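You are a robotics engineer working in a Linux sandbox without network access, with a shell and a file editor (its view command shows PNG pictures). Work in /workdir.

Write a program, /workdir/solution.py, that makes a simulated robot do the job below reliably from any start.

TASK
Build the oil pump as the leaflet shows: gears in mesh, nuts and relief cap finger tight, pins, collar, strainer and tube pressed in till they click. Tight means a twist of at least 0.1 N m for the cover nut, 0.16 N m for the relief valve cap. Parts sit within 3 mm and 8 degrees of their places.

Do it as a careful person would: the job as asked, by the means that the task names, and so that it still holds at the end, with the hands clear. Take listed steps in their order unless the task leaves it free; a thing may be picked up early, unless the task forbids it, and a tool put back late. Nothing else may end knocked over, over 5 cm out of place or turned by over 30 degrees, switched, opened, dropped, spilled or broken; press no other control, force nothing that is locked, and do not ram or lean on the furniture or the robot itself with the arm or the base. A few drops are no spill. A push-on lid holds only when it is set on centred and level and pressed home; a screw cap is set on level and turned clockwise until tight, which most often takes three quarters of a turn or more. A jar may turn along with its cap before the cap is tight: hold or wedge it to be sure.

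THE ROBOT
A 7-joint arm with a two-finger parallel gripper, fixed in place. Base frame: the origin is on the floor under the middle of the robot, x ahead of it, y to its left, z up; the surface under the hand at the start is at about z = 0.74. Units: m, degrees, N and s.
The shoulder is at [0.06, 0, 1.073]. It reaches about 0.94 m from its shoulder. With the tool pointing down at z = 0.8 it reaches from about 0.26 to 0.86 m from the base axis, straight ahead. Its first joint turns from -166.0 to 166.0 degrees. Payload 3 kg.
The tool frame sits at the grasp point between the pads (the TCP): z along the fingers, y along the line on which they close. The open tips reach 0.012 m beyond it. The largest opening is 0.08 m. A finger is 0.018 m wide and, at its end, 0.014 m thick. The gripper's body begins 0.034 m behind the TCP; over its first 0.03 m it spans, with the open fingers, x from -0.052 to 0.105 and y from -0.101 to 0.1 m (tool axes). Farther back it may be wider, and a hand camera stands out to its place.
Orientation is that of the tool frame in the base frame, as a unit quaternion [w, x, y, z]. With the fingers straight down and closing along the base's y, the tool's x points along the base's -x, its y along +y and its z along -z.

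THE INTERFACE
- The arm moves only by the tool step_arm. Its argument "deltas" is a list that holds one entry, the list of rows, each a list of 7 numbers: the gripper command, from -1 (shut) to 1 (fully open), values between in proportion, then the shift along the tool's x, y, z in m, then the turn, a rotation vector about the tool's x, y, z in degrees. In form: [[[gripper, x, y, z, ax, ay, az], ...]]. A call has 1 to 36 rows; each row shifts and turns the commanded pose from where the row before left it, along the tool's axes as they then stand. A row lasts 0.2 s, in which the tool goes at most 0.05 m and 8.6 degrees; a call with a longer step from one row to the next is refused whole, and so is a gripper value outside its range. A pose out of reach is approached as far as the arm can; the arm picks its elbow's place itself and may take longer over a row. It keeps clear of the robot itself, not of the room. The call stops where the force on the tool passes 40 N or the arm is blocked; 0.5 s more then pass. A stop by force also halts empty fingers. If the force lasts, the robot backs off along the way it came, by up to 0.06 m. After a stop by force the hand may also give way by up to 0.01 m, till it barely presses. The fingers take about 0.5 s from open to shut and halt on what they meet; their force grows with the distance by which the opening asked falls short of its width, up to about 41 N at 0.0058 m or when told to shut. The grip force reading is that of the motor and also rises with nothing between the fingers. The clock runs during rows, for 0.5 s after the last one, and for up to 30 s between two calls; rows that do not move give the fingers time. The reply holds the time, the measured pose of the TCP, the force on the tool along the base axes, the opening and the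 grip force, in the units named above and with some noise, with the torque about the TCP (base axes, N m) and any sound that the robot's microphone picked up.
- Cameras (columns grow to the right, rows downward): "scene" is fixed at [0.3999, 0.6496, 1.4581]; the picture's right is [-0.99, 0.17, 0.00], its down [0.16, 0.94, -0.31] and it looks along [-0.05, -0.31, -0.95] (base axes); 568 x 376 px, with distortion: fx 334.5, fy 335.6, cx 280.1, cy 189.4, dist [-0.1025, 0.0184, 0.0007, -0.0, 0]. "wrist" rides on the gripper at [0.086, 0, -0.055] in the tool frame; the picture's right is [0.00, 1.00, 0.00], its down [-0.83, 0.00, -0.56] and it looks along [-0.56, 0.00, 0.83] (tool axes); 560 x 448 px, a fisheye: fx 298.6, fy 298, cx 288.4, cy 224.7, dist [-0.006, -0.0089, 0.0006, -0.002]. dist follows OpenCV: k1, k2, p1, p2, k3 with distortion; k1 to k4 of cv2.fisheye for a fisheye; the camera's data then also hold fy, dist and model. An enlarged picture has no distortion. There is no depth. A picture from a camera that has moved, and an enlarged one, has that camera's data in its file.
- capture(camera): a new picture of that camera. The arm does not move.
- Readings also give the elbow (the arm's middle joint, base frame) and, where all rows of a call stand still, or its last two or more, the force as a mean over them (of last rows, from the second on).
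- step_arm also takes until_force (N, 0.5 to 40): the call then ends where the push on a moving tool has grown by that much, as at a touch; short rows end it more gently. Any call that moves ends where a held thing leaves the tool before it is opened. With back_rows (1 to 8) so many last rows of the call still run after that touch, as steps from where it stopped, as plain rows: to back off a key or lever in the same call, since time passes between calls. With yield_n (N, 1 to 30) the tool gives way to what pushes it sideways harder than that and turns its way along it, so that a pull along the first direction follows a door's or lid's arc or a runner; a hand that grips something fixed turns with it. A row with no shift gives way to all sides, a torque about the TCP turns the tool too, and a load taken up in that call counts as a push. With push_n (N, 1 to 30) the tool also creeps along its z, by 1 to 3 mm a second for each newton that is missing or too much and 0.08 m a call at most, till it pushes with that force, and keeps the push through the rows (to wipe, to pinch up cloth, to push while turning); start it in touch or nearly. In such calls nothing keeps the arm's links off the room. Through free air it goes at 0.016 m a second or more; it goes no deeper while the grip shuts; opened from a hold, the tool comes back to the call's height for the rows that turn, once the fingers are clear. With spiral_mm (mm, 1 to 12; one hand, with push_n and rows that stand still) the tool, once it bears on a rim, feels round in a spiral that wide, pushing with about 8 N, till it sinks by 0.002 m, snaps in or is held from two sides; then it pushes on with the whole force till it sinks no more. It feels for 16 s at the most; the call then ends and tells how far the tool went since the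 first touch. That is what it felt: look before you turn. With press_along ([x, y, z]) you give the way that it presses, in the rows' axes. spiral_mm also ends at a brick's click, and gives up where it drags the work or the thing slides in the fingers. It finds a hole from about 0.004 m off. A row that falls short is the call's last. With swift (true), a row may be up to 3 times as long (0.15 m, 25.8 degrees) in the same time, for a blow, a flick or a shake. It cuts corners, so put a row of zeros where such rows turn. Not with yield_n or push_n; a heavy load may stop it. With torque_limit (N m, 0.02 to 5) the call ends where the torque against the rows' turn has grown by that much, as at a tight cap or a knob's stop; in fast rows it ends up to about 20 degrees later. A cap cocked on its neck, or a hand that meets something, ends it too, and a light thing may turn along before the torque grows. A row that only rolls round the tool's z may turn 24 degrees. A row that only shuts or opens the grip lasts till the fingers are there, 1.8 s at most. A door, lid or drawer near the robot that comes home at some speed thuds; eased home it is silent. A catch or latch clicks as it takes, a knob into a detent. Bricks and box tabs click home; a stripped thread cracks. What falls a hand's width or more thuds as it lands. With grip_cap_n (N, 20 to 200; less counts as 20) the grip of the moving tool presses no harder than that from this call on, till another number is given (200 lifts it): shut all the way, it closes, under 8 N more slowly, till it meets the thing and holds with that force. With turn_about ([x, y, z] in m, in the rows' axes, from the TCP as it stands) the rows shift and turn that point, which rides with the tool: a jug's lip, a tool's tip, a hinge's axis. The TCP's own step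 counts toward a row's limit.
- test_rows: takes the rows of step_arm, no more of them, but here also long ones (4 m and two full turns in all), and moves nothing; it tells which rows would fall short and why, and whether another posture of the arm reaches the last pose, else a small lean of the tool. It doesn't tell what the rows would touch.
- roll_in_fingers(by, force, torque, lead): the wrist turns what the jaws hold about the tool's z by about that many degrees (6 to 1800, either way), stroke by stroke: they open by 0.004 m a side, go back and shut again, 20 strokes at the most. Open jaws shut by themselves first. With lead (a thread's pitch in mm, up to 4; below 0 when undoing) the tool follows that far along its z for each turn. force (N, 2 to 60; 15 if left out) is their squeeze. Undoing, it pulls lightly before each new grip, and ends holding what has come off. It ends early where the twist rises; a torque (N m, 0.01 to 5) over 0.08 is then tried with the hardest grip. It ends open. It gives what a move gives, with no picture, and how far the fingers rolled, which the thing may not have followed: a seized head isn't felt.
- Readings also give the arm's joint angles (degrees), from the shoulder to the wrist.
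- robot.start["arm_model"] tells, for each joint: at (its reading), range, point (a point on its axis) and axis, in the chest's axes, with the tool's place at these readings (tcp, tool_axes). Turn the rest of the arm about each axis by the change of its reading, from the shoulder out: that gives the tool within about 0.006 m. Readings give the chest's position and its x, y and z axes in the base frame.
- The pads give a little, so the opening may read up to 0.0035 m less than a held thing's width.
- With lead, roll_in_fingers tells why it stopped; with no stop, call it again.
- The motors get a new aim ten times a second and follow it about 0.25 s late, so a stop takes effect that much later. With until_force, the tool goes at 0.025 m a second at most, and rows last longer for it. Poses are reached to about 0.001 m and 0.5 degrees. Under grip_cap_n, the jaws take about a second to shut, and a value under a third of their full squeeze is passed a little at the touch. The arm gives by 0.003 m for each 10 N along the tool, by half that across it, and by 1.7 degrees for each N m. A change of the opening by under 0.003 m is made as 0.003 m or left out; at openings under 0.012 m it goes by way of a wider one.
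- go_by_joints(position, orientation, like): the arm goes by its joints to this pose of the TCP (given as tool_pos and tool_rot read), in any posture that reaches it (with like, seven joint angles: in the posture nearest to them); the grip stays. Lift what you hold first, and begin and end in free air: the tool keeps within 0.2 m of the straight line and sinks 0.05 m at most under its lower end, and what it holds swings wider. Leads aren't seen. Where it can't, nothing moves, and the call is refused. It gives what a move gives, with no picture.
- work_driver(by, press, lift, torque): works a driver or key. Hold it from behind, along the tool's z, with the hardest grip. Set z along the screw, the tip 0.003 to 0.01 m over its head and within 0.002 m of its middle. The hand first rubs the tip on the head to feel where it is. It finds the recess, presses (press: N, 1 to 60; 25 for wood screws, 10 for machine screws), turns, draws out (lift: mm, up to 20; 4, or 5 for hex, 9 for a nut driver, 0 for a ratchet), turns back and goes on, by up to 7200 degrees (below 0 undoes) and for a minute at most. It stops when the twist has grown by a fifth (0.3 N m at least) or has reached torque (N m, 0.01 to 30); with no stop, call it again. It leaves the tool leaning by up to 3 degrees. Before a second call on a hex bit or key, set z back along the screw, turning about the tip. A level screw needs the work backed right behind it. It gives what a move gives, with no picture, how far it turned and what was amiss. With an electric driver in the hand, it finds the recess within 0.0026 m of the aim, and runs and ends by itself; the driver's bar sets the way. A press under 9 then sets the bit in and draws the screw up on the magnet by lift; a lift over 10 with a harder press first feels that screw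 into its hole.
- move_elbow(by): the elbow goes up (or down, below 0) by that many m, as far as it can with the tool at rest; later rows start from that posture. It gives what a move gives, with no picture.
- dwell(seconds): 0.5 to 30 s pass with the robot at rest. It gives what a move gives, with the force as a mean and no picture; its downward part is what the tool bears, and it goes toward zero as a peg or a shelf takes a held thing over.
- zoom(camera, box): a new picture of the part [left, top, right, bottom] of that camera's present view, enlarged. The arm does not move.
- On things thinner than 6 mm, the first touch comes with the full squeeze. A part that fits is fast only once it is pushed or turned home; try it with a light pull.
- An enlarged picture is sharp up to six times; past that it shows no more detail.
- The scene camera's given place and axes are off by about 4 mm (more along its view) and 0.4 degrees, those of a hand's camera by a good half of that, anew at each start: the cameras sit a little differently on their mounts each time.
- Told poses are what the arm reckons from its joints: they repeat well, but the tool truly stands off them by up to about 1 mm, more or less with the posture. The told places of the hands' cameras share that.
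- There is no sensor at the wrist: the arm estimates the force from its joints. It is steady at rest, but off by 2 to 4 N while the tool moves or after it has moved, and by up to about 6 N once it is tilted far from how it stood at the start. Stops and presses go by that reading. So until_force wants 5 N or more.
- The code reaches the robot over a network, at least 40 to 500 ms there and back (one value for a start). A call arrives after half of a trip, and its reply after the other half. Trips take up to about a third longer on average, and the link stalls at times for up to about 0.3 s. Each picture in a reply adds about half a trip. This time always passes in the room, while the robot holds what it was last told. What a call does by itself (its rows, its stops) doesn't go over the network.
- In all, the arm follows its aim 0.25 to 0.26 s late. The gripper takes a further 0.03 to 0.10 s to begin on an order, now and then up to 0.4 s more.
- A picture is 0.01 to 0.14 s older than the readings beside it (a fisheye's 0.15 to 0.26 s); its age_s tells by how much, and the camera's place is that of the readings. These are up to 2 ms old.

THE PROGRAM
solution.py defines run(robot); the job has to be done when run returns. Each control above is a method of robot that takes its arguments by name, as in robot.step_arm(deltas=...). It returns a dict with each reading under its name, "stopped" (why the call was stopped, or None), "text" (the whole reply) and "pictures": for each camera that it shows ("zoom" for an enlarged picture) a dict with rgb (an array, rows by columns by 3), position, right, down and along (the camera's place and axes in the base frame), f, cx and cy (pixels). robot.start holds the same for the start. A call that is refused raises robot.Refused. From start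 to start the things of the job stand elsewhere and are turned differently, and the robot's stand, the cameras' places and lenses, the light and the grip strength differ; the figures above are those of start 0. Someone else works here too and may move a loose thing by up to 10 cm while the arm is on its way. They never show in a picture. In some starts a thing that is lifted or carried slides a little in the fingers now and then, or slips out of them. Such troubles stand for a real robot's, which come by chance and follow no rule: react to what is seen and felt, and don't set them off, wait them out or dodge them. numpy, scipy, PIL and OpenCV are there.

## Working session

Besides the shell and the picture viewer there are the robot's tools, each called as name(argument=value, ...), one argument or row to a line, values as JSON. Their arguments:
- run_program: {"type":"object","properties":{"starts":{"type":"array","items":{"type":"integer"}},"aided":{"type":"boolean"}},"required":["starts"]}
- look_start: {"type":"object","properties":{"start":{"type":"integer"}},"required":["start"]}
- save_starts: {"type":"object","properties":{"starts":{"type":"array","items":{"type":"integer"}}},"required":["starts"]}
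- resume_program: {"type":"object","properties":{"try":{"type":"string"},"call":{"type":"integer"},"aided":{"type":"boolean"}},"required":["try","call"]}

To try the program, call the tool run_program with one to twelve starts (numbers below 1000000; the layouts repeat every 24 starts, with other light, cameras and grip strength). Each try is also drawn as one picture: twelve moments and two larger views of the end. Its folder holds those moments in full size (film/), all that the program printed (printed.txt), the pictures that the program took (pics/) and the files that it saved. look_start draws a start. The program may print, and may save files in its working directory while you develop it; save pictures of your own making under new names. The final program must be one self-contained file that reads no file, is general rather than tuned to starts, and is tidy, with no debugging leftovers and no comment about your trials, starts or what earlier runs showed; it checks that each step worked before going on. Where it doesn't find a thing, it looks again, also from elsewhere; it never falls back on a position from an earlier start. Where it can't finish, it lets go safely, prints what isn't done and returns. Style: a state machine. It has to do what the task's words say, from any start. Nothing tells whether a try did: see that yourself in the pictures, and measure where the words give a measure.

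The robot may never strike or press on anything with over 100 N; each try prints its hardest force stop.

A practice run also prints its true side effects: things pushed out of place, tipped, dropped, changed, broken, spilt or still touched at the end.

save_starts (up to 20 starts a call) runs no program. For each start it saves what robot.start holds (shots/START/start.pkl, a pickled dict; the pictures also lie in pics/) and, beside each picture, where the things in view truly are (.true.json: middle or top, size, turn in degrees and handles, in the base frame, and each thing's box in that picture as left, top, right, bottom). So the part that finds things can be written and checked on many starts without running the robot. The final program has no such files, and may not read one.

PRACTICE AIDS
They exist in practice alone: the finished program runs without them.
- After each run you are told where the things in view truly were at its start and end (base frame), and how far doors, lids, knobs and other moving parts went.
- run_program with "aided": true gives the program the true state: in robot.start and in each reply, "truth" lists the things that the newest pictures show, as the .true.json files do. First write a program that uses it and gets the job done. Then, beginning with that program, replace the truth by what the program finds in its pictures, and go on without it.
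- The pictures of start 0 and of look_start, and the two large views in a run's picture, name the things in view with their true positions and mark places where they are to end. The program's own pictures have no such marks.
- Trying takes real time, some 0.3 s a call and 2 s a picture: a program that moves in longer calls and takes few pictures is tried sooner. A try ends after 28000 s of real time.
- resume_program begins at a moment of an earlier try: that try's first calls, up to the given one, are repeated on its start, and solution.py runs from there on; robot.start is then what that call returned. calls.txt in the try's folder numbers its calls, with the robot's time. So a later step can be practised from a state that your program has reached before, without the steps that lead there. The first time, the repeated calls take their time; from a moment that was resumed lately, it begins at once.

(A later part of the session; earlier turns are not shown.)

```bash
cd /workdir; md5sum solution.py; cat dev/src/50_plan.py
```

```text
8260a999e1ca87e1101d20f66f194a2c  solution.py
8260a999e1ca87e1101d20f66f194a2c  solution.py
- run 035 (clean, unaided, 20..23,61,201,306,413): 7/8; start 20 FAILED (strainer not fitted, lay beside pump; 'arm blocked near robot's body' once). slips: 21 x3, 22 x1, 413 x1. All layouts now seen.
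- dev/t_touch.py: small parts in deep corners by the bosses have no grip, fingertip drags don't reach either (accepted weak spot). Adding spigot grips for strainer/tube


# ---------------------------------------------------------------- planning

@dataclass
class Band:
    """A stretch of a part, along its axis, that the pads can close on, and the directions in which they can."""
    bottom: float
    top: float
    width: float
    period: float = 0       # the directions come that many degrees apart; any will do if 0
    phase: float = 0
    least_lean: float = 0   # it serves only while the part leans that much or more


# The first band of each part is the one by which it is fitted.
BANDS = {
    'pin': [Band(0, 22, 11.8)],
    'spindle': [Band(0, 50, 14)],
    'idler gear': [Band(0, 25, 45.8, 36, 18)],
    'drive gear': [Band(45, 70, 14), Band(10, 35, 45.8, 36, 18)],
    'cover': [Band(12, 25.4, 27.9, 180, 90), Band(12, 25.4, 68.4, 180, least_lean=12)],
    'nut': [Band(2.5, 12, 13, 60), Band(0, 9, 18, least_lean=45)],
    'plunger': [Band(0, 22, 16)],
    'spring': [Band(0, 29.4, 13.8)],
    'cap': [Band(3, 21, 30, 60), Band(3, 21, 34, 60, 30, least_lean=45)],
    'sprocket': [Band(7, 17, 28), Band(0, 6, 53.4), Band(0, 12, 53.4, least_lean=135)],
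    'collar': [Band(0, 12, 22)],
    'tube': [Band(22, 60, 19)],
    'strainer': [Band(68, 82, 56), Band(27, 47, 20)],
}
# For parts that lie: where their end faces are, and how far above the axis the pads take them.
ENDS = {'pin': (0, 22, 0), 'spindle': (0, 50, 0), 'idler gear': (0, 25, 12), 'drive gear': (10, 35, 19),
        'nut': (0.5, 12, 0), 'plunger': (0, 22, 0), 'spring': (0.5, 29.4, 0), 'cap': (0, 24, 8), 'collar': (0, 12, 2),
        'tube': (0, 60, 0)}
TILTS = (0, 12, 19, 25, 31, -12, -24, -34, -44)


@dataclass
class Stance:
    """A pose of the tool with joint angles that reach it."""
    tool: np.ndarray
    joints: np.ndarray
    cost: float
    hold: 'Hold' = None


@dataclass
class Hold:
    """A part in the fingers: its pose in the tool's frame, its width there and an opening that clears it."""
    name: str
    pose: np.ndarray
    width: float
    clear: float

    @property
    def load(self):
        return apply(self.pose, SHAPES[self.name].hull[::5])


def raised(T, height):
    return shift(z=height) @ T


def lean_of(T):
    return angle_between(T[:3, 2], Z)


def frames(thing):
    """The thing's pose, and the one with its ends changed over where they are alike."""
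    flipped = thing.pose @ about(thing.shape.centre, turn(X, 180))
    return [thing.pose, flipped] if KINDS[thing.name].reversible else [thing.pose]


def upright(thing):
    return min(frames(thing), key=lean_of)


def tipping_angle(shape):
    foot = shape.corners[shape.corners[:, 2] < shape.low[2] + 0.2]
    return np.degrees(np.arctan2(np.abs(foot[:, :2]).max(0).min(), shape.weight_point[2]))


def tool_at(point, closing, tilt):
    """The tool with its pads' middle at the point, closing along that direction and tilted about it."""
    x = unit(np.cross(closing, -Z))
    return pose(np.column_stack([x, closing, np.cross(x, closing)]), point) @ turn(Y, -tilt) @ shift(z=-PAD_MIDDLE)


def pad_reach(tilt):
    """How far below their middle the tilted pads end."""
    return 9.2 * np.abs(level(tilt)).sum()


def closings(T, band):
    directions = [T[:3, :3] @ level(yaw) for yaw in np.arange(0, 360, band.period or 15) + band.phase]
    slope = max(0.27, min(abs(direction[2]) for direction in directions))
    return [direction for direction in directions if abs(direction[2]) <= slope]


def fitting_grips(thing, bite):
    """Tool poses from straight above, with bite mm of the part between the pads: (tool, width, how far it may rise)."""
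    T, band = upright(thing), BANDS[thing.name][0]
    if lean_of(T) < 6:
        for closing in closings(T, band):
            point = apply(T, [0, 0, band.top - bite + pad_reach(0)])
            yield tool_at(point, level(heading(closing)), 0), band.width, min(bite - 7, 4)


def moving_grips(thing):
    """Tool poses in which the part can be carried, however it lies: (tool, width, how far it may rise)."""
    T = upright(thing)
    lean = lean_of(T)
    bands = [band for band in BANDS[thing.name] if lean >= band.least_lean]
    if abs(lean - 90) > 45:
        for band, tilt in itertools.product(bands, TILTS):
            bite, sign = min(band.top - band.bottom, 15), np.sign(90 - lean)
            point = apply(T, [0, 0, (band.top if sign > 0 else band.bottom) + sign * (pad_reach(tilt) - bite)])
            for closing in closings(T, band):
                yield tool_at(point, closing, tilt), band.width, bite - 6 - abs(tilt) / 20
        return
    across = unit(np.cross(Z, T[:3, 2]))
    for tilt, side in itertools.product(TILTS, (1, -1)):
        give = pad_reach(tilt) - 3 - min(abs(tilt), 24) / 16
        for band in bands:
            inset = min(4, (band.top - band.bottom) / 2)
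            for height in np.linspace(band.bottom + inset, band.top - inset, int((band.top - band.bottom) // 10) + 1):
                yield tool_at(apply(T, [0, 0, height]), side * across, tilt), band.width, give
        if thing.name in ENDS and abs(lean - 90) < 22:
            bottom, top, above = ENDS[thing.name]
            for aside in (0, 5, -5):
                point = apply(T, [0, 0, (bottom + top) / 2]) + above * np.cross(T[:3, 2], across) + aside * across
                yield tool_at(point, side * T[:3, 2], tilt), top - bottom, give


def awkward_grips(thing):
    """The same grips with the tool rolled to one side, or turned so that the closing pads have to turn the part."""
    for tool, width, give in moving_grips(thing):
        middle = apply(tool, [0, 0, PAD_MIDDLE])
        for roll in (-24, -16, -8, 8, 16, 24):
            yield about(middle, turn(level(heading(tool[:3, 1]) + 90), roll)) @ tool, width, give
        if abs(lean_of(thing.pose) - 90) < 45:
            for skew in (-24, -12, 12, 24):
                yield about(middle, turn(Z, skew)) @ tool, width + abs(skew) / 5, give


def shallow_grips(thing):
    """All of these grips, even where the pads get no more than the part's top."""
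    for tool, width, give in itertools.chain(moving_grips(thing), awkward_grips(thing)):
        yield tool, width, give + 3


def stretched_grips(thing):
    """For a part at the end of the reach: the most tilted grips, turned a little, and with the pads' far corners."""
    for tool, width, give in moving_grips(thing):
        if angle_between(tool[:3, 2], -Z) > 30:
            middle, ahead = apply(tool, [0, 0, PAD_MIDDLE]), level(heading(tool[:3, 2]))
            for skew, back in itertools.product((0, -10, 10, -20, 20), (3.5, 7)):
                yield about(middle, turn(Z, skew)) @ shift(*-back * ahead) @ tool, width + abs(skew) / 5, give


def fouls(thing, tool, width, opening):
    """Whether the part itself is in the way of the hand, or of the pads as they close."""
    x, y, z = apply(inverse(tool) @ thing.pose, thing.shape.hull).T
    pads = (np.abs(x) < 9.5) & (z < 12) & (z > -7) & (np.abs(y) > width / 2 + 2)
    fingers = (np.abs(x) < 12) & (z <= -7) & (np.abs(y) > width / 2 + 8) & (np.abs(y) < opening / 2 + 30)
    palm = z < np.interp(x, (-60, -56, -28, -25, 25, 28, 66, 70), (-200, -45, -45, -32, -32, -55, -55, -40))
    return (pads | fingers | palm).any()


def righted(hold, overturned=False):
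    """The attitude nearest upright in which the hand can let the part go, and how far over the bench at the most.

    None if the part would fall back. Only a squat or overturned part is let go short of the bench. An overturned one
    that can't be stood up at once is laid on its side, head first, so that it doesn't tip on over its head.
    """
    if KINDS[hold.name].reversible and hold.pose[:3, 2] @ (X - Z) < 0:
        hold.pose = hold.pose @ about(SHAPES[hold.name].centre, turn(X, 180))
    axis, tipping = unit(np.cross(hold.pose[2, :3], -Z)), tipping_angle(SHAPES[hold.name])
    if overturned:
        side = max(tilt for tilt in KINDS[hold.name].tilts if tilt < 135)
        tries = [*itertools.product([14], np.arange(0, tipping - 2, 2)),
                 *itertools.product([6, 12], side + np.arange(4, 20, 2))]
    else:
        tries = itertools.product([0, 6] if tipping > 45 else [0], np.arange(0, 0.55 * tipping, 2))
    for gap, lean in tries:
        tool = on_floor(hold.name, turn(axis, lean)) @ inverse(hold.pose)
        sunk = max(3 - apply(tool, HAND)[:, 2].min(), 1 - apply(tool, finger_points(hold.width + 6))[:, 2].min())
        if sunk < gap:
            return turn(axis, lean), gap + 0.5
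    return None


class Planner:
    """Chooses grips, places and ways that keep the robot clear of all it knows of."""

    def __init__(self, space):
        self.space, self.kinematics = space, space.kinematics
        self.failed = []    # tool poses of picks and moves that came to nothing

    def failures(self, tool):
        """How often the tool has failed about there, with its fingers turned about that way."""
        return sum(np.hypot(*(T - tool)[:2, 3]) < 10 and abs(T[:3, 1] @ tool[:3, 1]) > 0.95 for T in self.failed)

    def stances(self, options, near, most):
        """Stances, the cheapest first, for the best of the options (cost, tool, hold) that the arm reaches."""
        found = []
        options = [(cost + 0.5 * self.failures(tool), tool, hold) for cost, tool, hold in options
                   if self.kinematics.within_reach(tool)]
        for tried, (cost, tool, hold) in enumerate(sorted(options, key=lambda option: option[0])):
            if tried >= (most if found else 4 * most):
                break
            for q in self.kinematics.postures(tool):
                above = self.kinematics.solve(raised(tool, 125), q, 0)
                if above is not None and self.space.link_depth(q) < 0:
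                    strain = max(self.kinematics.strain(q), self.kinematics.strain(above))
                    if strain < 0.9:
                        found.append(Stance(tool, q, cost + 1.5 * strain + np.abs(q - near).max() / 300, hold))
        return sorted(found, key=lambda stance: stance.cost)

    def pick_options(self, thing, grips):
        """Those of the grips that there is room for, as (cost, tool, hold)."""
        options = []
        for tool, width, give in grips:
            if not self.kinematics.within_reach(tool):
                continue
            for gap, penalty in ((14, 0), (9, 0.3), (5, 1.0)):
                opening = min(width + gap, 80)
                rise = max(self.space.rise(tool, width, opening), 0)
                while rise <= give and fouls(thing, raised(tool, rise), width, opening):
                    rise += 1.5
                if rise <= give:
                    tool = raised(tool, rise)
                    crowded = self.space.depth(apply(tool, finger_points(opening)), WIDE) > 0
                    askew = angle_between(tool[:3, 2], -Z) / 60 + 3 * abs(tool[2, 1])
                    askew += np.hypot(*(tool[:3, 3] - apply(thing.pose, thing.shape.weight_point))[:2]) / 100
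                    hold = Hold(thing.name, inverse(tool) @ upright(thing), width, opening)
                    options.append((penalty + 0.3 * crowded + rise / 15 + askew, tool, hold))
                    break
        return options

    def places(self, hold, goals, near, spare):
        """Stances for bringing the held part to one of the goals (cost, pose), or to within spare mm above it."""
        options = []
        for cost, goal in goals:
            tool = goal @ inverse(hold.pose)
            if self.kinematics.within_reach(tool):
                rise = max(self.space.rise(tool, hold.width + 6), 0)
                if rise <= spare:
                    options.append((cost + rise / 12, raised(tool, rise), hold))
        return self.stances(options, near, 10)

    def free_spots(self, around):
        """Bare places on the mat that the arm reaches with ease, the handiest first."""
        ground = self.space.ground
        ticks = np.arange(-600, 601, 25)
        spots = np.array([[*(around[:2] + offset), ground.table] for offset in itertools.product(ticks, ticks)])
        reach = np.linalg.norm((spots - self.kinematics.shoulder)[:, :2], axis=1)
        spots = spots[(ground.margin(spots) > 60) & (reach > 400) & (reach < 720)]
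        rim = np.array([r * level(angle) for r in (5, 15) for angle in range(0, 360, 30)])
        spots = spots[(self.space.top(spots[:, None] + rim, LOOSE) == ground.table).all(1)]
        wide = np.array([r * level(angle) for r in (50, 90, 130) for angle in range(0, 360, 20)])
        clutter = np.clip(self.space.top(spots[:, None] + wide, LOOSE) - ground.table - 8, 0, 50).mean(1)
        spots = spots[np.argsort(np.linalg.norm(spots - around, axis=1) + 40 * clutter)]
        apart = []
        for spot in spots:
            if all(np.linalg.norm(spot - other) > 55 for other in apart) and len(apart) < 16:
                apart.append(spot)
        return apart

    def set_downs(self, hold, attitude, gap, spots, near):
        """Stances for setting the held part down within gap mm, turned any way about the vertical from the attitude."""
        attitude, hull, ground = on_floor(hold.name, attitude), SHAPES[hold.name].hull[::3], self.space.ground

        def has_room(goal):
            points = apply(goal, hull)
            return self.space.top(points, WIDE).max() == ground.table and ground.margin(points).min() > 15

        for first in range(0, len(spots), 2):
            goals = [(0.1 * k, shift(*spot) @ turn(Z, yaw) @ attitude)
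                     for k, spot in enumerate(spots[first:first + 2]) for yaw in range(0, 360, 20)]
            stances = self.places(hold, [(cost, goal) for cost, goal in goals if has_room(goal)], near, gap)
            if stances:
                return stances
        return []

    def to_fit(self, thing, seat, goals, near):
        """A pick from which the part can go straight to its seat, or None."""
        for pick in self.stances(self.pick_options(thing, fitting_grips(thing, seat.bite)), near, 12)[:6]:
            if self.places(pick.hold, goals, pick.joints, seat.spare):
                return pick
        return None

    def to_stand(self, thing, near):
        """A pick from which the part can be set down nearer upright, on a free spot; or None."""
        overturned = lean_of(upright(thing)) > 135
        options = []
        for cost, tool, hold in self.pick_options(thing, moving_grips(thing)):
            release = righted(hold, overturned)
            if release:
                attitude, gap = release
                options.append((cost + lean_of(attitude) / min(tipping_angle(thing.shape), 30) + gap / 3, tool, hold))
        spots = self.free_spots(thing.centre) if options else []
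        for pick in self.stances(options, near, 16)[:4]:
            if self.set_downs(pick.hold, *righted(pick.hold, overturned), spots, pick.joints):
                return pick
        return None

    def to_shift(self, thing, near):
        """A pick from which the part can be laid elsewhere as it lies, or None."""
        for grips in (moving_grips, awkward_grips, shallow_grips, stretched_grips):
            picks = self.stances(self.pick_options(thing, grips(thing)), near, 16)
            if picks:
                return picks[0]
        return None

    def lay_down(self, hold, attitude, spots, near):
        """A stance for laying the held part where it can be stood up from, or None."""
        fallback = None
        for first in range(0, len(spots), 2):
            for stance in self.set_downs(hold, attitude, 4, spots[first:first + 2], near)[:4]:
                fallback = fallback or stance
                if self.to_stand(self.space.ground.lower(Thing(hold.name, stance.tool @ hold.pose)), stance.joints):
                    return stance
        return fallback

    def way(self, start, end, opening, load):
        """Joint angles to pass on a clear way by the joints, arched by the shoulder as far as need be; or None."""
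        shoulder = np.eye(7)[1]
        routes = [[start, end]]
        for lift in (5, 10, 17, 26, 38):
            routes += [[start, (start + end) / 2 - lift * shoulder, end],
                       [start, start - lift * shoulder, end - lift * shoulder, end]]
        for route in routes:
            stops = []
            for a, b in zip(route, route[1:]):
                leg = self.leg(a, b, opening, load)
                if leg is None:
                    break
                stops += leg
            else:
                return stops
        return None

    def leg(self, start, end, opening, load):
        """Stops that cut a move by the joints into nearly straight pieces; None if it isn't clear."""
        count = int(np.abs(end - start).max() // 24 + 1) * 6
        path = start + np.linspace(0, 1, count + 1)[:, None] * (end - start)
        tools = [self.kinematics.forward(q)[0] for q in path]
        if (any(self.space.travel_rise(tool, opening, load) > 10 for tool in tools)
                or any(self.space.link_depth(q) > 0 for q in path[::2]) or end[1] < self.kinematics.limits[1, 0] + 5):
            return None
        places = np.array([tool[:3, 3] for tool in tools])
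        for pieces in (1, 2, 3, 6):
            ends = np.arange(pieces + 1) * count // pieces
            if all(straight_enough(places[a:b + 1]) for a, b in zip(ends, ends[1:])):
                return list(path[ends[1:]])
        return None


def straight_enough(places):
    chord = places[0] + np.linspace(0, 1, len(places))[:, None] * (places[-1] - places[0])
    return np.linalg.norm(places - chord, axis=1).max() < 150 and places[:, 2].min() > places[[0, -1], 2].min() - 30
```

```bash
cd /workdir; cat dev/src/60_job.py; cat dev/src/20_models.py
```

```text
# ---------------------------------------------------------------- the job

State = Enum('State', 'SURVEY SEARCH CHOOSE APPROACH GRASP SET_DOWN ALIGN INSERT PRESS SCREW CHECK RECOVER FINISH END')
Purpose = Enum('Purpose', 'FIT STAND SHIFT')
PATIENCE = 36   # picks, searches and setbacks that one step may take


class Job:
    """The state machine. Each state is the method of its name, and gives the state that comes next."""

    def __init__(self, robot):
        self.arm = Arm(robot)
        self.place = Workplace(self.arm)
        self.hand, self.fitter = Hand(self.place), Fitter(self.place)
        self.surveyed = False
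        self.part = self.purpose = self.pick = None     # the part in work, what for it is picked up, and how
        self.last_seen = None                           # where a part went missing
        self.efforts = Counter()                        # what the present step has taken so far
        self.height = None                              # the part's height on its seat, once it is left there
        self.fast = False                               # whether it has clicked or come up tight

    def run(self):
        state = State.SURVEY
        while state is not State.END:
            state = self.advance(state)

    def advance(self, state):
        try:
            return getattr(self, state.name.lower())()
        except Exception as trouble:
            print(f'{state.name}: {trouble}')
            if state is State.FINISH:
                return State.END
            return State.RECOVER if self.spend('setbacks') else State.FINISH

    def spend(self, effort):
        """Counts an effort; tells whether the step is still worth going on with."""
        self.efforts[effort] += 1
        return sum(self.efforts.values()) <= PATIENCE

    @property
    def remaining(self):
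        return SEATS[len(self.place.fitted):]

    @property
    def seat(self):
        return self.remaining[0]

    @property
    def needed(self):
        return [seat.name for seat in self.remaining]

    def candidates(self):
        parts = [part for part in self.place.loose if part.name == self.seat.name]
        return sorted(parts, key=lambda part: np.linalg.norm(part.centre - self.place.body.centre))

    def plan(self, part, purpose, without=None):
        """A pick of the part for that purpose, or None."""
        place, near = self.place, self.arm.joints
        place.space.fill([thing for thing in place.things(but=part) if thing is not without])
        if purpose is Purpose.FIT:
            return place.planner.to_fit(part, self.seat, self.fitter.goals(self.seat), near)
        return (place.planner.to_stand if purpose is Purpose.STAND else place.planner.to_shift)(part, near)

    def hemmed_in(self):
        """Loose parts beside the pump that the hand will no longer get at when their turn comes."""
        place = self.place
        for part in place.loose:
            if part.name in self.needed and np.linalg.norm(part.centre - place.body.centre) < 160:
                before = self.remaining[:self.needed.index(part.name)]
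                coming = [Thing(seat.name, place.body.pose @ shift(*seat.at, seat.home)) for seat in before]
                place.space.fill(place.furniture + place.pump + coming)
                if coming and not place.planner.to_shift(part, self.arm.joints):
                    yield part

    def blockers(self):
        """Loose parts that keep the hand from the part that is due."""
        for part in self.candidates():
            others = sorted(self.place.loose, key=lambda other: np.linalg.norm(other.centre - part.centre))[1:5]
            yield from (other for other in others if self.plan(part, Purpose.SHIFT, without=other))

    def options(self):
        """What to pick up next and what for, the best first."""
        if not self.efforts:
            yield from ((part, Purpose.SHIFT) for part in self.hemmed_in())
        for purpose in Purpose:
            yield from ((part, purpose) for part in self.candidates())
        yield from ((part, Purpose.SHIFT) for part in self.blockers())

    def survey(self):
        self.place.survey()
        self.surveyed = True
        return State.SEARCH if self.place.missing(self.needed) else State.CHOOSE

    def search(self):
        place, seat = self.place, self.seat
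        if not self.spend('searches'):
            return State.FINISH
        self.arm.set_opening(80)
        place.hunt(self.needed, self.last_seen)
        self.last_seen = None
        for part in self.candidates():
            *at, height = (inverse(place.body.pose) @ upright(part))[:3, 3]
            if np.hypot(*np.subtract(at, seat.at)) < 3 and lean_of(upright(part)) < 10 and height < seat.entry:
                place.loose.remove(part)
                self.height, self.fast = height, seat.drops_in
        if self.height is not None and seat.name in place.missing(self.needed):
            return State.CHECK
        self.height = None
        return State.CHOOSE if self.candidates() else State.FINISH

    def look_again(self, part):
        """Forgets the part, so that the search finds it anew."""
        self.place.loose.remove(part)
        self.last_seen = part.centre
        return State.SEARCH

    def slid_far(self):
        """Measures the hold; tells whether the part has slid too far for that. A third time, the picture is doubted."""
        return self.hand.inspect() < 0.3 and self.efforts['slides'] < 2 and self.spend('slides')

    def choose(self):
        if not self.remaining:
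            return State.FINISH
        if not self.candidates():
            return State.SEARCH
        for self.part, self.purpose in self.options():
            self.pick = self.plan(self.part, self.purpose)
            if self.pick:
                return State.APPROACH if self.spend('picks') else State.FINISH
        parts = self.candidates()
        return self.look_again(parts[self.efforts['searches'] % len(parts)])

    def approach(self):
        for _ in range(2):
            seen = self.hand.sight(self.part, self.pick)
            if seen is None:
                self.place.ruled_out.append(self.part)
                return self.look_again(self.part)
            self.part.pose = seen.pose
            self.pick = self.plan(self.part, self.purpose)
            if self.pick is None:
                return State.CHOOSE
            if np.abs(self.pick.joints - self.arm.joints).max() < 40:
                break
        return State.GRASP

    def grasp(self):
        if not self.hand.grasp(self.part, self.pick):
            self.place.planner.failed.append(self.pick.tool)
            return self.look_again(self.part)
        if self.slid_far():
            self.hand.put_back(self.pick)
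            self.last_seen = self.part.centre
            return State.SEARCH
        return State.ALIGN if self.purpose is Purpose.FIT else State.SET_DOWN

    def set_down(self):
        self.hand.put_away(self.part.centre, self.purpose is Purpose.STAND, lean_of(upright(self.part)) > 135)
        return State.CHOOSE

    def align(self):
        if self.fitter.hover(self.seat, 85):
            if not self.place.follow_body():
                self.hand.check_hold()
                self.place.find_body_again()
                raise Trouble('the pump body was not where it had been')
            if self.seat.name == 'sprocket':
                self.fitter.find_square()
            if self.fitter.hover(self.seat, 14) and not self.slid_far() and self.fitter.hover(self.seat, 14):
                return State.INSERT
        self.purpose = Purpose.STAND
        return State.SET_DOWN

    def insert(self):
        seat, clicks, width = self.seat, self.arm.clicks, self.place.hold.width
        height = self.fitter.insert(seat)
        self.hand.check_hold()
        self.height, self.fast = height, self.arm.clicks > clicks if seat.clicks else seat.drops_in
        if seat.thread:
            self.height, self.place.hold = seat.held_to, None
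            return State.SCREW
        self.hand.let_go(width + 9)
        return State.CHECK if self.fast else State.PRESS

    def press(self):
        clicks = self.arm.clicks
        self.fitter.press(self.seat, self.height)
        self.fast = self.fast or self.arm.clicks > clicks or self.efforts['presses'] >= 2
        return State.CHECK if self.spend('presses') else State.FINISH

    def screw(self):
        self.fast = self.fitter.screw(self.seat, self.height)
        return State.CHECK if self.spend('turns') else State.FINISH

    def check(self):
        place, seat = self.place, self.seat
        part = self.fitter.examine(seat)
        if part.quality < 0.72 and seat.hidden:
            part = Thing(seat.name, shift(*seat.at, seat.home))
        elif part.quality < 0.5:
            self.height, self.last_seen = None, apply(place.body.pose, [*seat.at, seat.home])
            return State.SEARCH
        self.height = part.pose[2, 3]
        if self.fast and self.height < seat.highest:
            place.fitted.append(Thing(seat.name, pose(part.pose[:3, :3], (*seat.at, seat.home))))
            self.height, self.efforts = None, Counter()
            return State.CHOOSE
        if not seat.drops_in:
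            return State.PRESS if seat.clicks else State.SCREW
        self.part, self.purpose, self.height = Thing(seat.name, place.body.pose @ part.pose), Purpose.FIT, None
        self.pick = self.plan(self.part, self.purpose)
        if self.pick is None or not self.spend('picks'):
            return State.FINISH
        place.loose.append(self.part)
        place.hover(self.pick, 60)
        return State.GRASP

    def recover(self):
        arm, place = self.arm, self.place
        arm.rest()
        if self.hand.lost_hold:
            seat, (*at, _) = self.seat, apply(inverse(place.body.pose), arm.tool[:3, 3])
            if self.purpose is Purpose.FIT and np.hypot(*np.subtract(at, seat.at)) < 15:
                self.height, self.fast = seat.entry, seat.drops_in
            self.last_seen, place.hold = arm.tool[:3, 3], None
            arm.move(raised(arm.tool, 40))
            return State.SEARCH
        arm.move(raised(arm.tool, 40), 10)
        if not self.surveyed:
            return State.SURVEY
        if place.hold is None:
            return State.CHOOSE if self.height is None else State.CHECK
        if self.purpose is Purpose.FIT and self.efforts['setbacks'] % 3 == 0:
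            self.purpose = Purpose.STAND
        return State.ALIGN if self.purpose is Purpose.FIT else State.SET_DOWN

    def finish(self):
        print('Not done: ' + ', '.join(self.needed) if self.remaining else 'The pump is built.')
        if self.place.hold and not self.hand.lost_hold:
            self.hand.put_away(self.arm.tool[:3, 3])
        self.arm.move(raised(self.arm.tool, 100), 15)
        self.arm.set_opening(80)
        return State.END


def run(robot):
    Job(robot).run()


# ---------------------------------------------------------------- the kit

# Places in the body's frame: origin on the table under the gear housing, x along it, relief valve at -x, +y.
FACE, FLOOR, STUD_TOP, NECK_TOP = 43.2, 18.0, 69.0, 57.0
DOWELS = [(55, 0), (-55, 0)]
STUDS = [(52, 30), (-52, -30), (-52, 30), (52, -30)]
IDLER, DRIVE = (20, 0), (-20, 0)
RELIEF, OUTLET, INLET = (-25, 68), (25, 68), (0, -66)
GEAR_FLANK = [(14.65, 1.95), (18.5, 2.85), (21.5, 2.3), (23.85, 0.9)]
SQUARE = np.array([[1, 1], [-1, 1], [-1, -1], [1, -1]], float)
BOARD = 8.0
PAD_GAP = 40.0  # the opening at which the pads are looked at


def socket(at, outside, inside, top):
    return [rod(outside, BOARD, top, at), bore(inside, BOARD, top, at)]


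SOCKETS = {
    'board A': [*socket((-77.8, 71.8), 11.9, 6.8, 18), *socket((0, 71.8), 11.9, 6.8, 20),
                *socket((77.8, 71.8), 11.9, 6.8, 18), *socket((0, 0), 12.8, 8.1, 16),
                *socket((25, -71.8), 10.8, 6, 14.2), *socket((-45, -71.8), 10.8, 6, 14.2)],
    'board B': [*socket((-78.4, 36.3), 14.8, 10.1, 23.3), *socket((0, 36.3), 12.7, 8.0, 23.3)],
}
SOLIDS = {
    'body': [slab(132.1, 86.4, 14.4, 0, FACE), slab(175.6, 29.5, 7, 0, 7.9), block(-27, 27, 40, 56, 0, 30),
             bore(4.2, 0, 7.9, (78, 0)), bore(4.2, 0, 7.9, (-78, 0)),
             block(-5, 5, -17.5, 17.5, FLOOR, FACE, hole=True),
             *[bore(5.9, 30, FACE, at) for at in DOWELS],
             *[bore(24.3, FLOOR, FACE, at) for at in (IDLER, DRIVE)],
             *[bore(7.0, 4, FLOOR, at) for at in (IDLER, DRIVE)],
             *[lathe([(3.9, FACE), (3.9, 67.4), (2.7, 68.6)], at) for at in STUDS],
             rod(18.05, 0, 47.1, RELIEF), rod(11.8, 47.1, NECK_TOP, RELIEF), bore(7.9, 12, NECK_TOP, RELIEF),
             rod(16.05, 0, FACE, OUTLET), bore(8.0, 26, FACE, OUTLET),
             rod(18.0, 0, 43.0, INLET), bore(10.05, 26, 43.0, INLET)],
    'pin': [rod(6.0, 0, 22, chamfer=1.3)],
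    'spindle': [rod(7.0, 0, 50, chamfer=1.3)],
    'idler gear': [*toothed(10, GEAR_FLANK, 0.3, 24.7), bore(7.15, 0.3, 24.7)],
    'drive gear': [rod(7, 0, 10.4), *toothed(10, GEAR_FLANK, 10.4, 34.6), rod(7, 34.6, 63), block(-5, 5, -5, 5, 63, 79),
                   lathe([(4, 79), (4, 88.9), (3, 89.9)])],
    'square': [block(-5, 5, -5, 5, 63, 79), lathe([(4, 79), (4, 88.9), (3, 89.9)])],
    'cover': [slab(131.9, 86, 14.2, 0.3, 9.3), slab(68.4, 27.9, 12.9, 9.3, 25.4), bore(7.1, 0.3, 25.4, DRIVE),
              *[bore(6.15, 0.3, 9.3, at) for at in DOWELS], *[bore(4.35, 0.3, 9.3, at) for at in STUDS]],
    'nut': [lathe([(9, 0.5), (9, 1.4), (8.4, 2)]), hexagon([(6.5, 2), (6.5, 11.4), (5.95, 12)]),
            lathe([(4.25, 0.5), (4.25, 11.4), (4.85, 12)], hole=True)],
    'plunger': [lathe([(5, 0), (8, 3), (8, 8), (7, 8.9), (8, 9.8), (8, 21.2), (7.2, 22)])],
    'spring': [rod(6.9, 0.5, 29.4), bore(4.7, 0.5, 29.4)],
    'cap': [hexagon([(15, 0), (15, 21.1)]), lathe([(13.6, 21.1), (10, 24.1)]), bore(12, 0, 16)],
    'sprocket': [*toothed(18, [(22.0, 2.64), (26.9, 1.02)], 0, 6, -1.3), lathe([(14.1, 6), (14.1, 16.1), (13.2, 17)]),
                 Solid(0 * SQUARE, SQUARE, [(5.25, 0), (5.25, 16.1), (6.1, 17)], hole=True)],
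    'collar': [rod(11.0, 0, 12, chamfer=0.7), bore(4.3, 0, 12)],
    'tube': [lathe([(7, 0), (8, 1), (8, 16)]), rod(12, 16, 20), rod(9, 20, 60), rod(10, 51, 53), bore(6.5, 58, 60)],
    'strainer': [lathe([(9, 0), (10, 1), (10, 15.2)]), rod(14, 15.2, 18.4),
                 lathe([(10, 18.4), (10, 53.6), (28, 70.6), (28, 81.8)])],
    'board A': [block(-119.2, 119.2, -109, 109, 0, BOARD), *SOCKETS['board A']],
    'board B': [block(-123.5, 123.5, -78.7, 78.7, 0, BOARD), *SOCKETS['board B']],
    'label': [block(-37, 37, 0, 19, BOARD - 1, BOARD)],
    'leaflet': [block(-210, 210, 0, 297, -4, 0)],
    'pads': [block(-9.2, 8.4, y, y + 9.5, -6.1, 10.4) for y in (-PAD_GAP / 2 - 9.5, PAD_GAP / 2)],
    'finger': [block(-9.5, 9, -0.3, 15, -6.5, 11), block(-10, 10, 9, 22, -14, -6.5), block(-11, 11, 11, 28, -37, -14)],
    'palm': [block(-23, 23, -101, 101, -75, -35.5)],
}
# The spacing of edge samples and the size of voxels, where they differ from those of the small parts.
GRAIN = {'body': (1.5, 0.6), 'cover': (1.2, 0.5), 'board A': (2.5, 1.0), 'board B': (2.5, 1.0), 'leaflet': (6, 2.0),
         'label': (3, 1.0), 'palm': (6, 2.0), 'finger': (1.0, 0.5), 'pads': (0.5, 0.25)}
SHAPES = {name: Shape(solids, *GRAIN.get(name, (0.7, 0.4))) for name, solids in SOLIDS.items()}

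# Turns after which a part looks nearly the same, and the detail that tells them apart.
TWINS = {'cover': (SHAPES['cover'].detail(DRIVE, 8), [turn(Z, 0), turn(Z, 180)]),
         'sprocket': (SHAPES['sprocket'].detail((0, 0), 9), [turn(Z, 20 * k) for k in range(9)]),
         'plunger': (SHAPES['plunger'], [turn(X, 0), about((0, 0, 11), turn(X, 180))])}


@dataclass
class Kind:
    """How a kind of thing looks and lies."""
    colour: str
    shade: tuple = (-9, 9)      # range of its log brightness over the mat's
    period: float = 0           # the turn about its axis after which it looks the same; 0 if round
    tilts: tuple = (0,)         # angles between its axis and the vertical in which it may rest
    reversible: bool = False    # whether both ends are alike
    ragged: bool = False        # whether its outline follows its model only roughly


STEEL, BLACK = (-0.45, 9), (-9, -0.4)
PARTS = {
    'pin': Kind('black', BLACK, 0, (0, 90), True),
    'spindle': Kind('grey', STEEL, 0, (0, 90), True),
    'idler gear': Kind('grey', STEEL, 36, (0, 90), True),
    'drive gear': Kind('grey', STEEL, 36, (0, 31, 90, 108)),
    'cover': Kind('grey', STEEL, 360),
    'nut': Kind('gold', period=60, tilts=(0, 100, 180)),
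    'plunger': Kind('grey', STEEL, 0, (0, 90, 180)),
    'spring': Kind('green', tilts=(0, 90), reversible=True, ragged=True),
    'cap': Kind('gold', period=60, tilts=(0, 90, 180)),
    'sprocket': Kind('black', BLACK, 20, (0, 180)),
    'collar': Kind('grey', STEEL, 0, (0, 90), True),
    'tube': Kind('copper', tilts=(0, 93)),
    'strainer': Kind('grey', STEEL, 0, (0, 60, 76, 180)),
}
BOARDS = {'board A': Kind('brown', period=360), 'board B': Kind('brown', period=360)}
KINDS = {**PARTS, **BOARDS, 'body': Kind('grey', period=360), 'leaflet': Kind('white', period=360, tilts=(60,))}

# Hues as logs of red over green and of blue over green, taken from the mat's.
HUES = {'mat': (0, 0), 'grey': (0.24, 0.14), 'brown': (0.55, -0.04), 'gold': (0.45, -0.55), 'copper': (0.72, -0.36),
        'green': (-0.42, -0.3), 'blue': (0.05, 0.5)}
HIGHLIGHTS = {'black': 'grey', 'copper': 'glare', 'gold': 'glare'}  # how they look on parts of these colours
```

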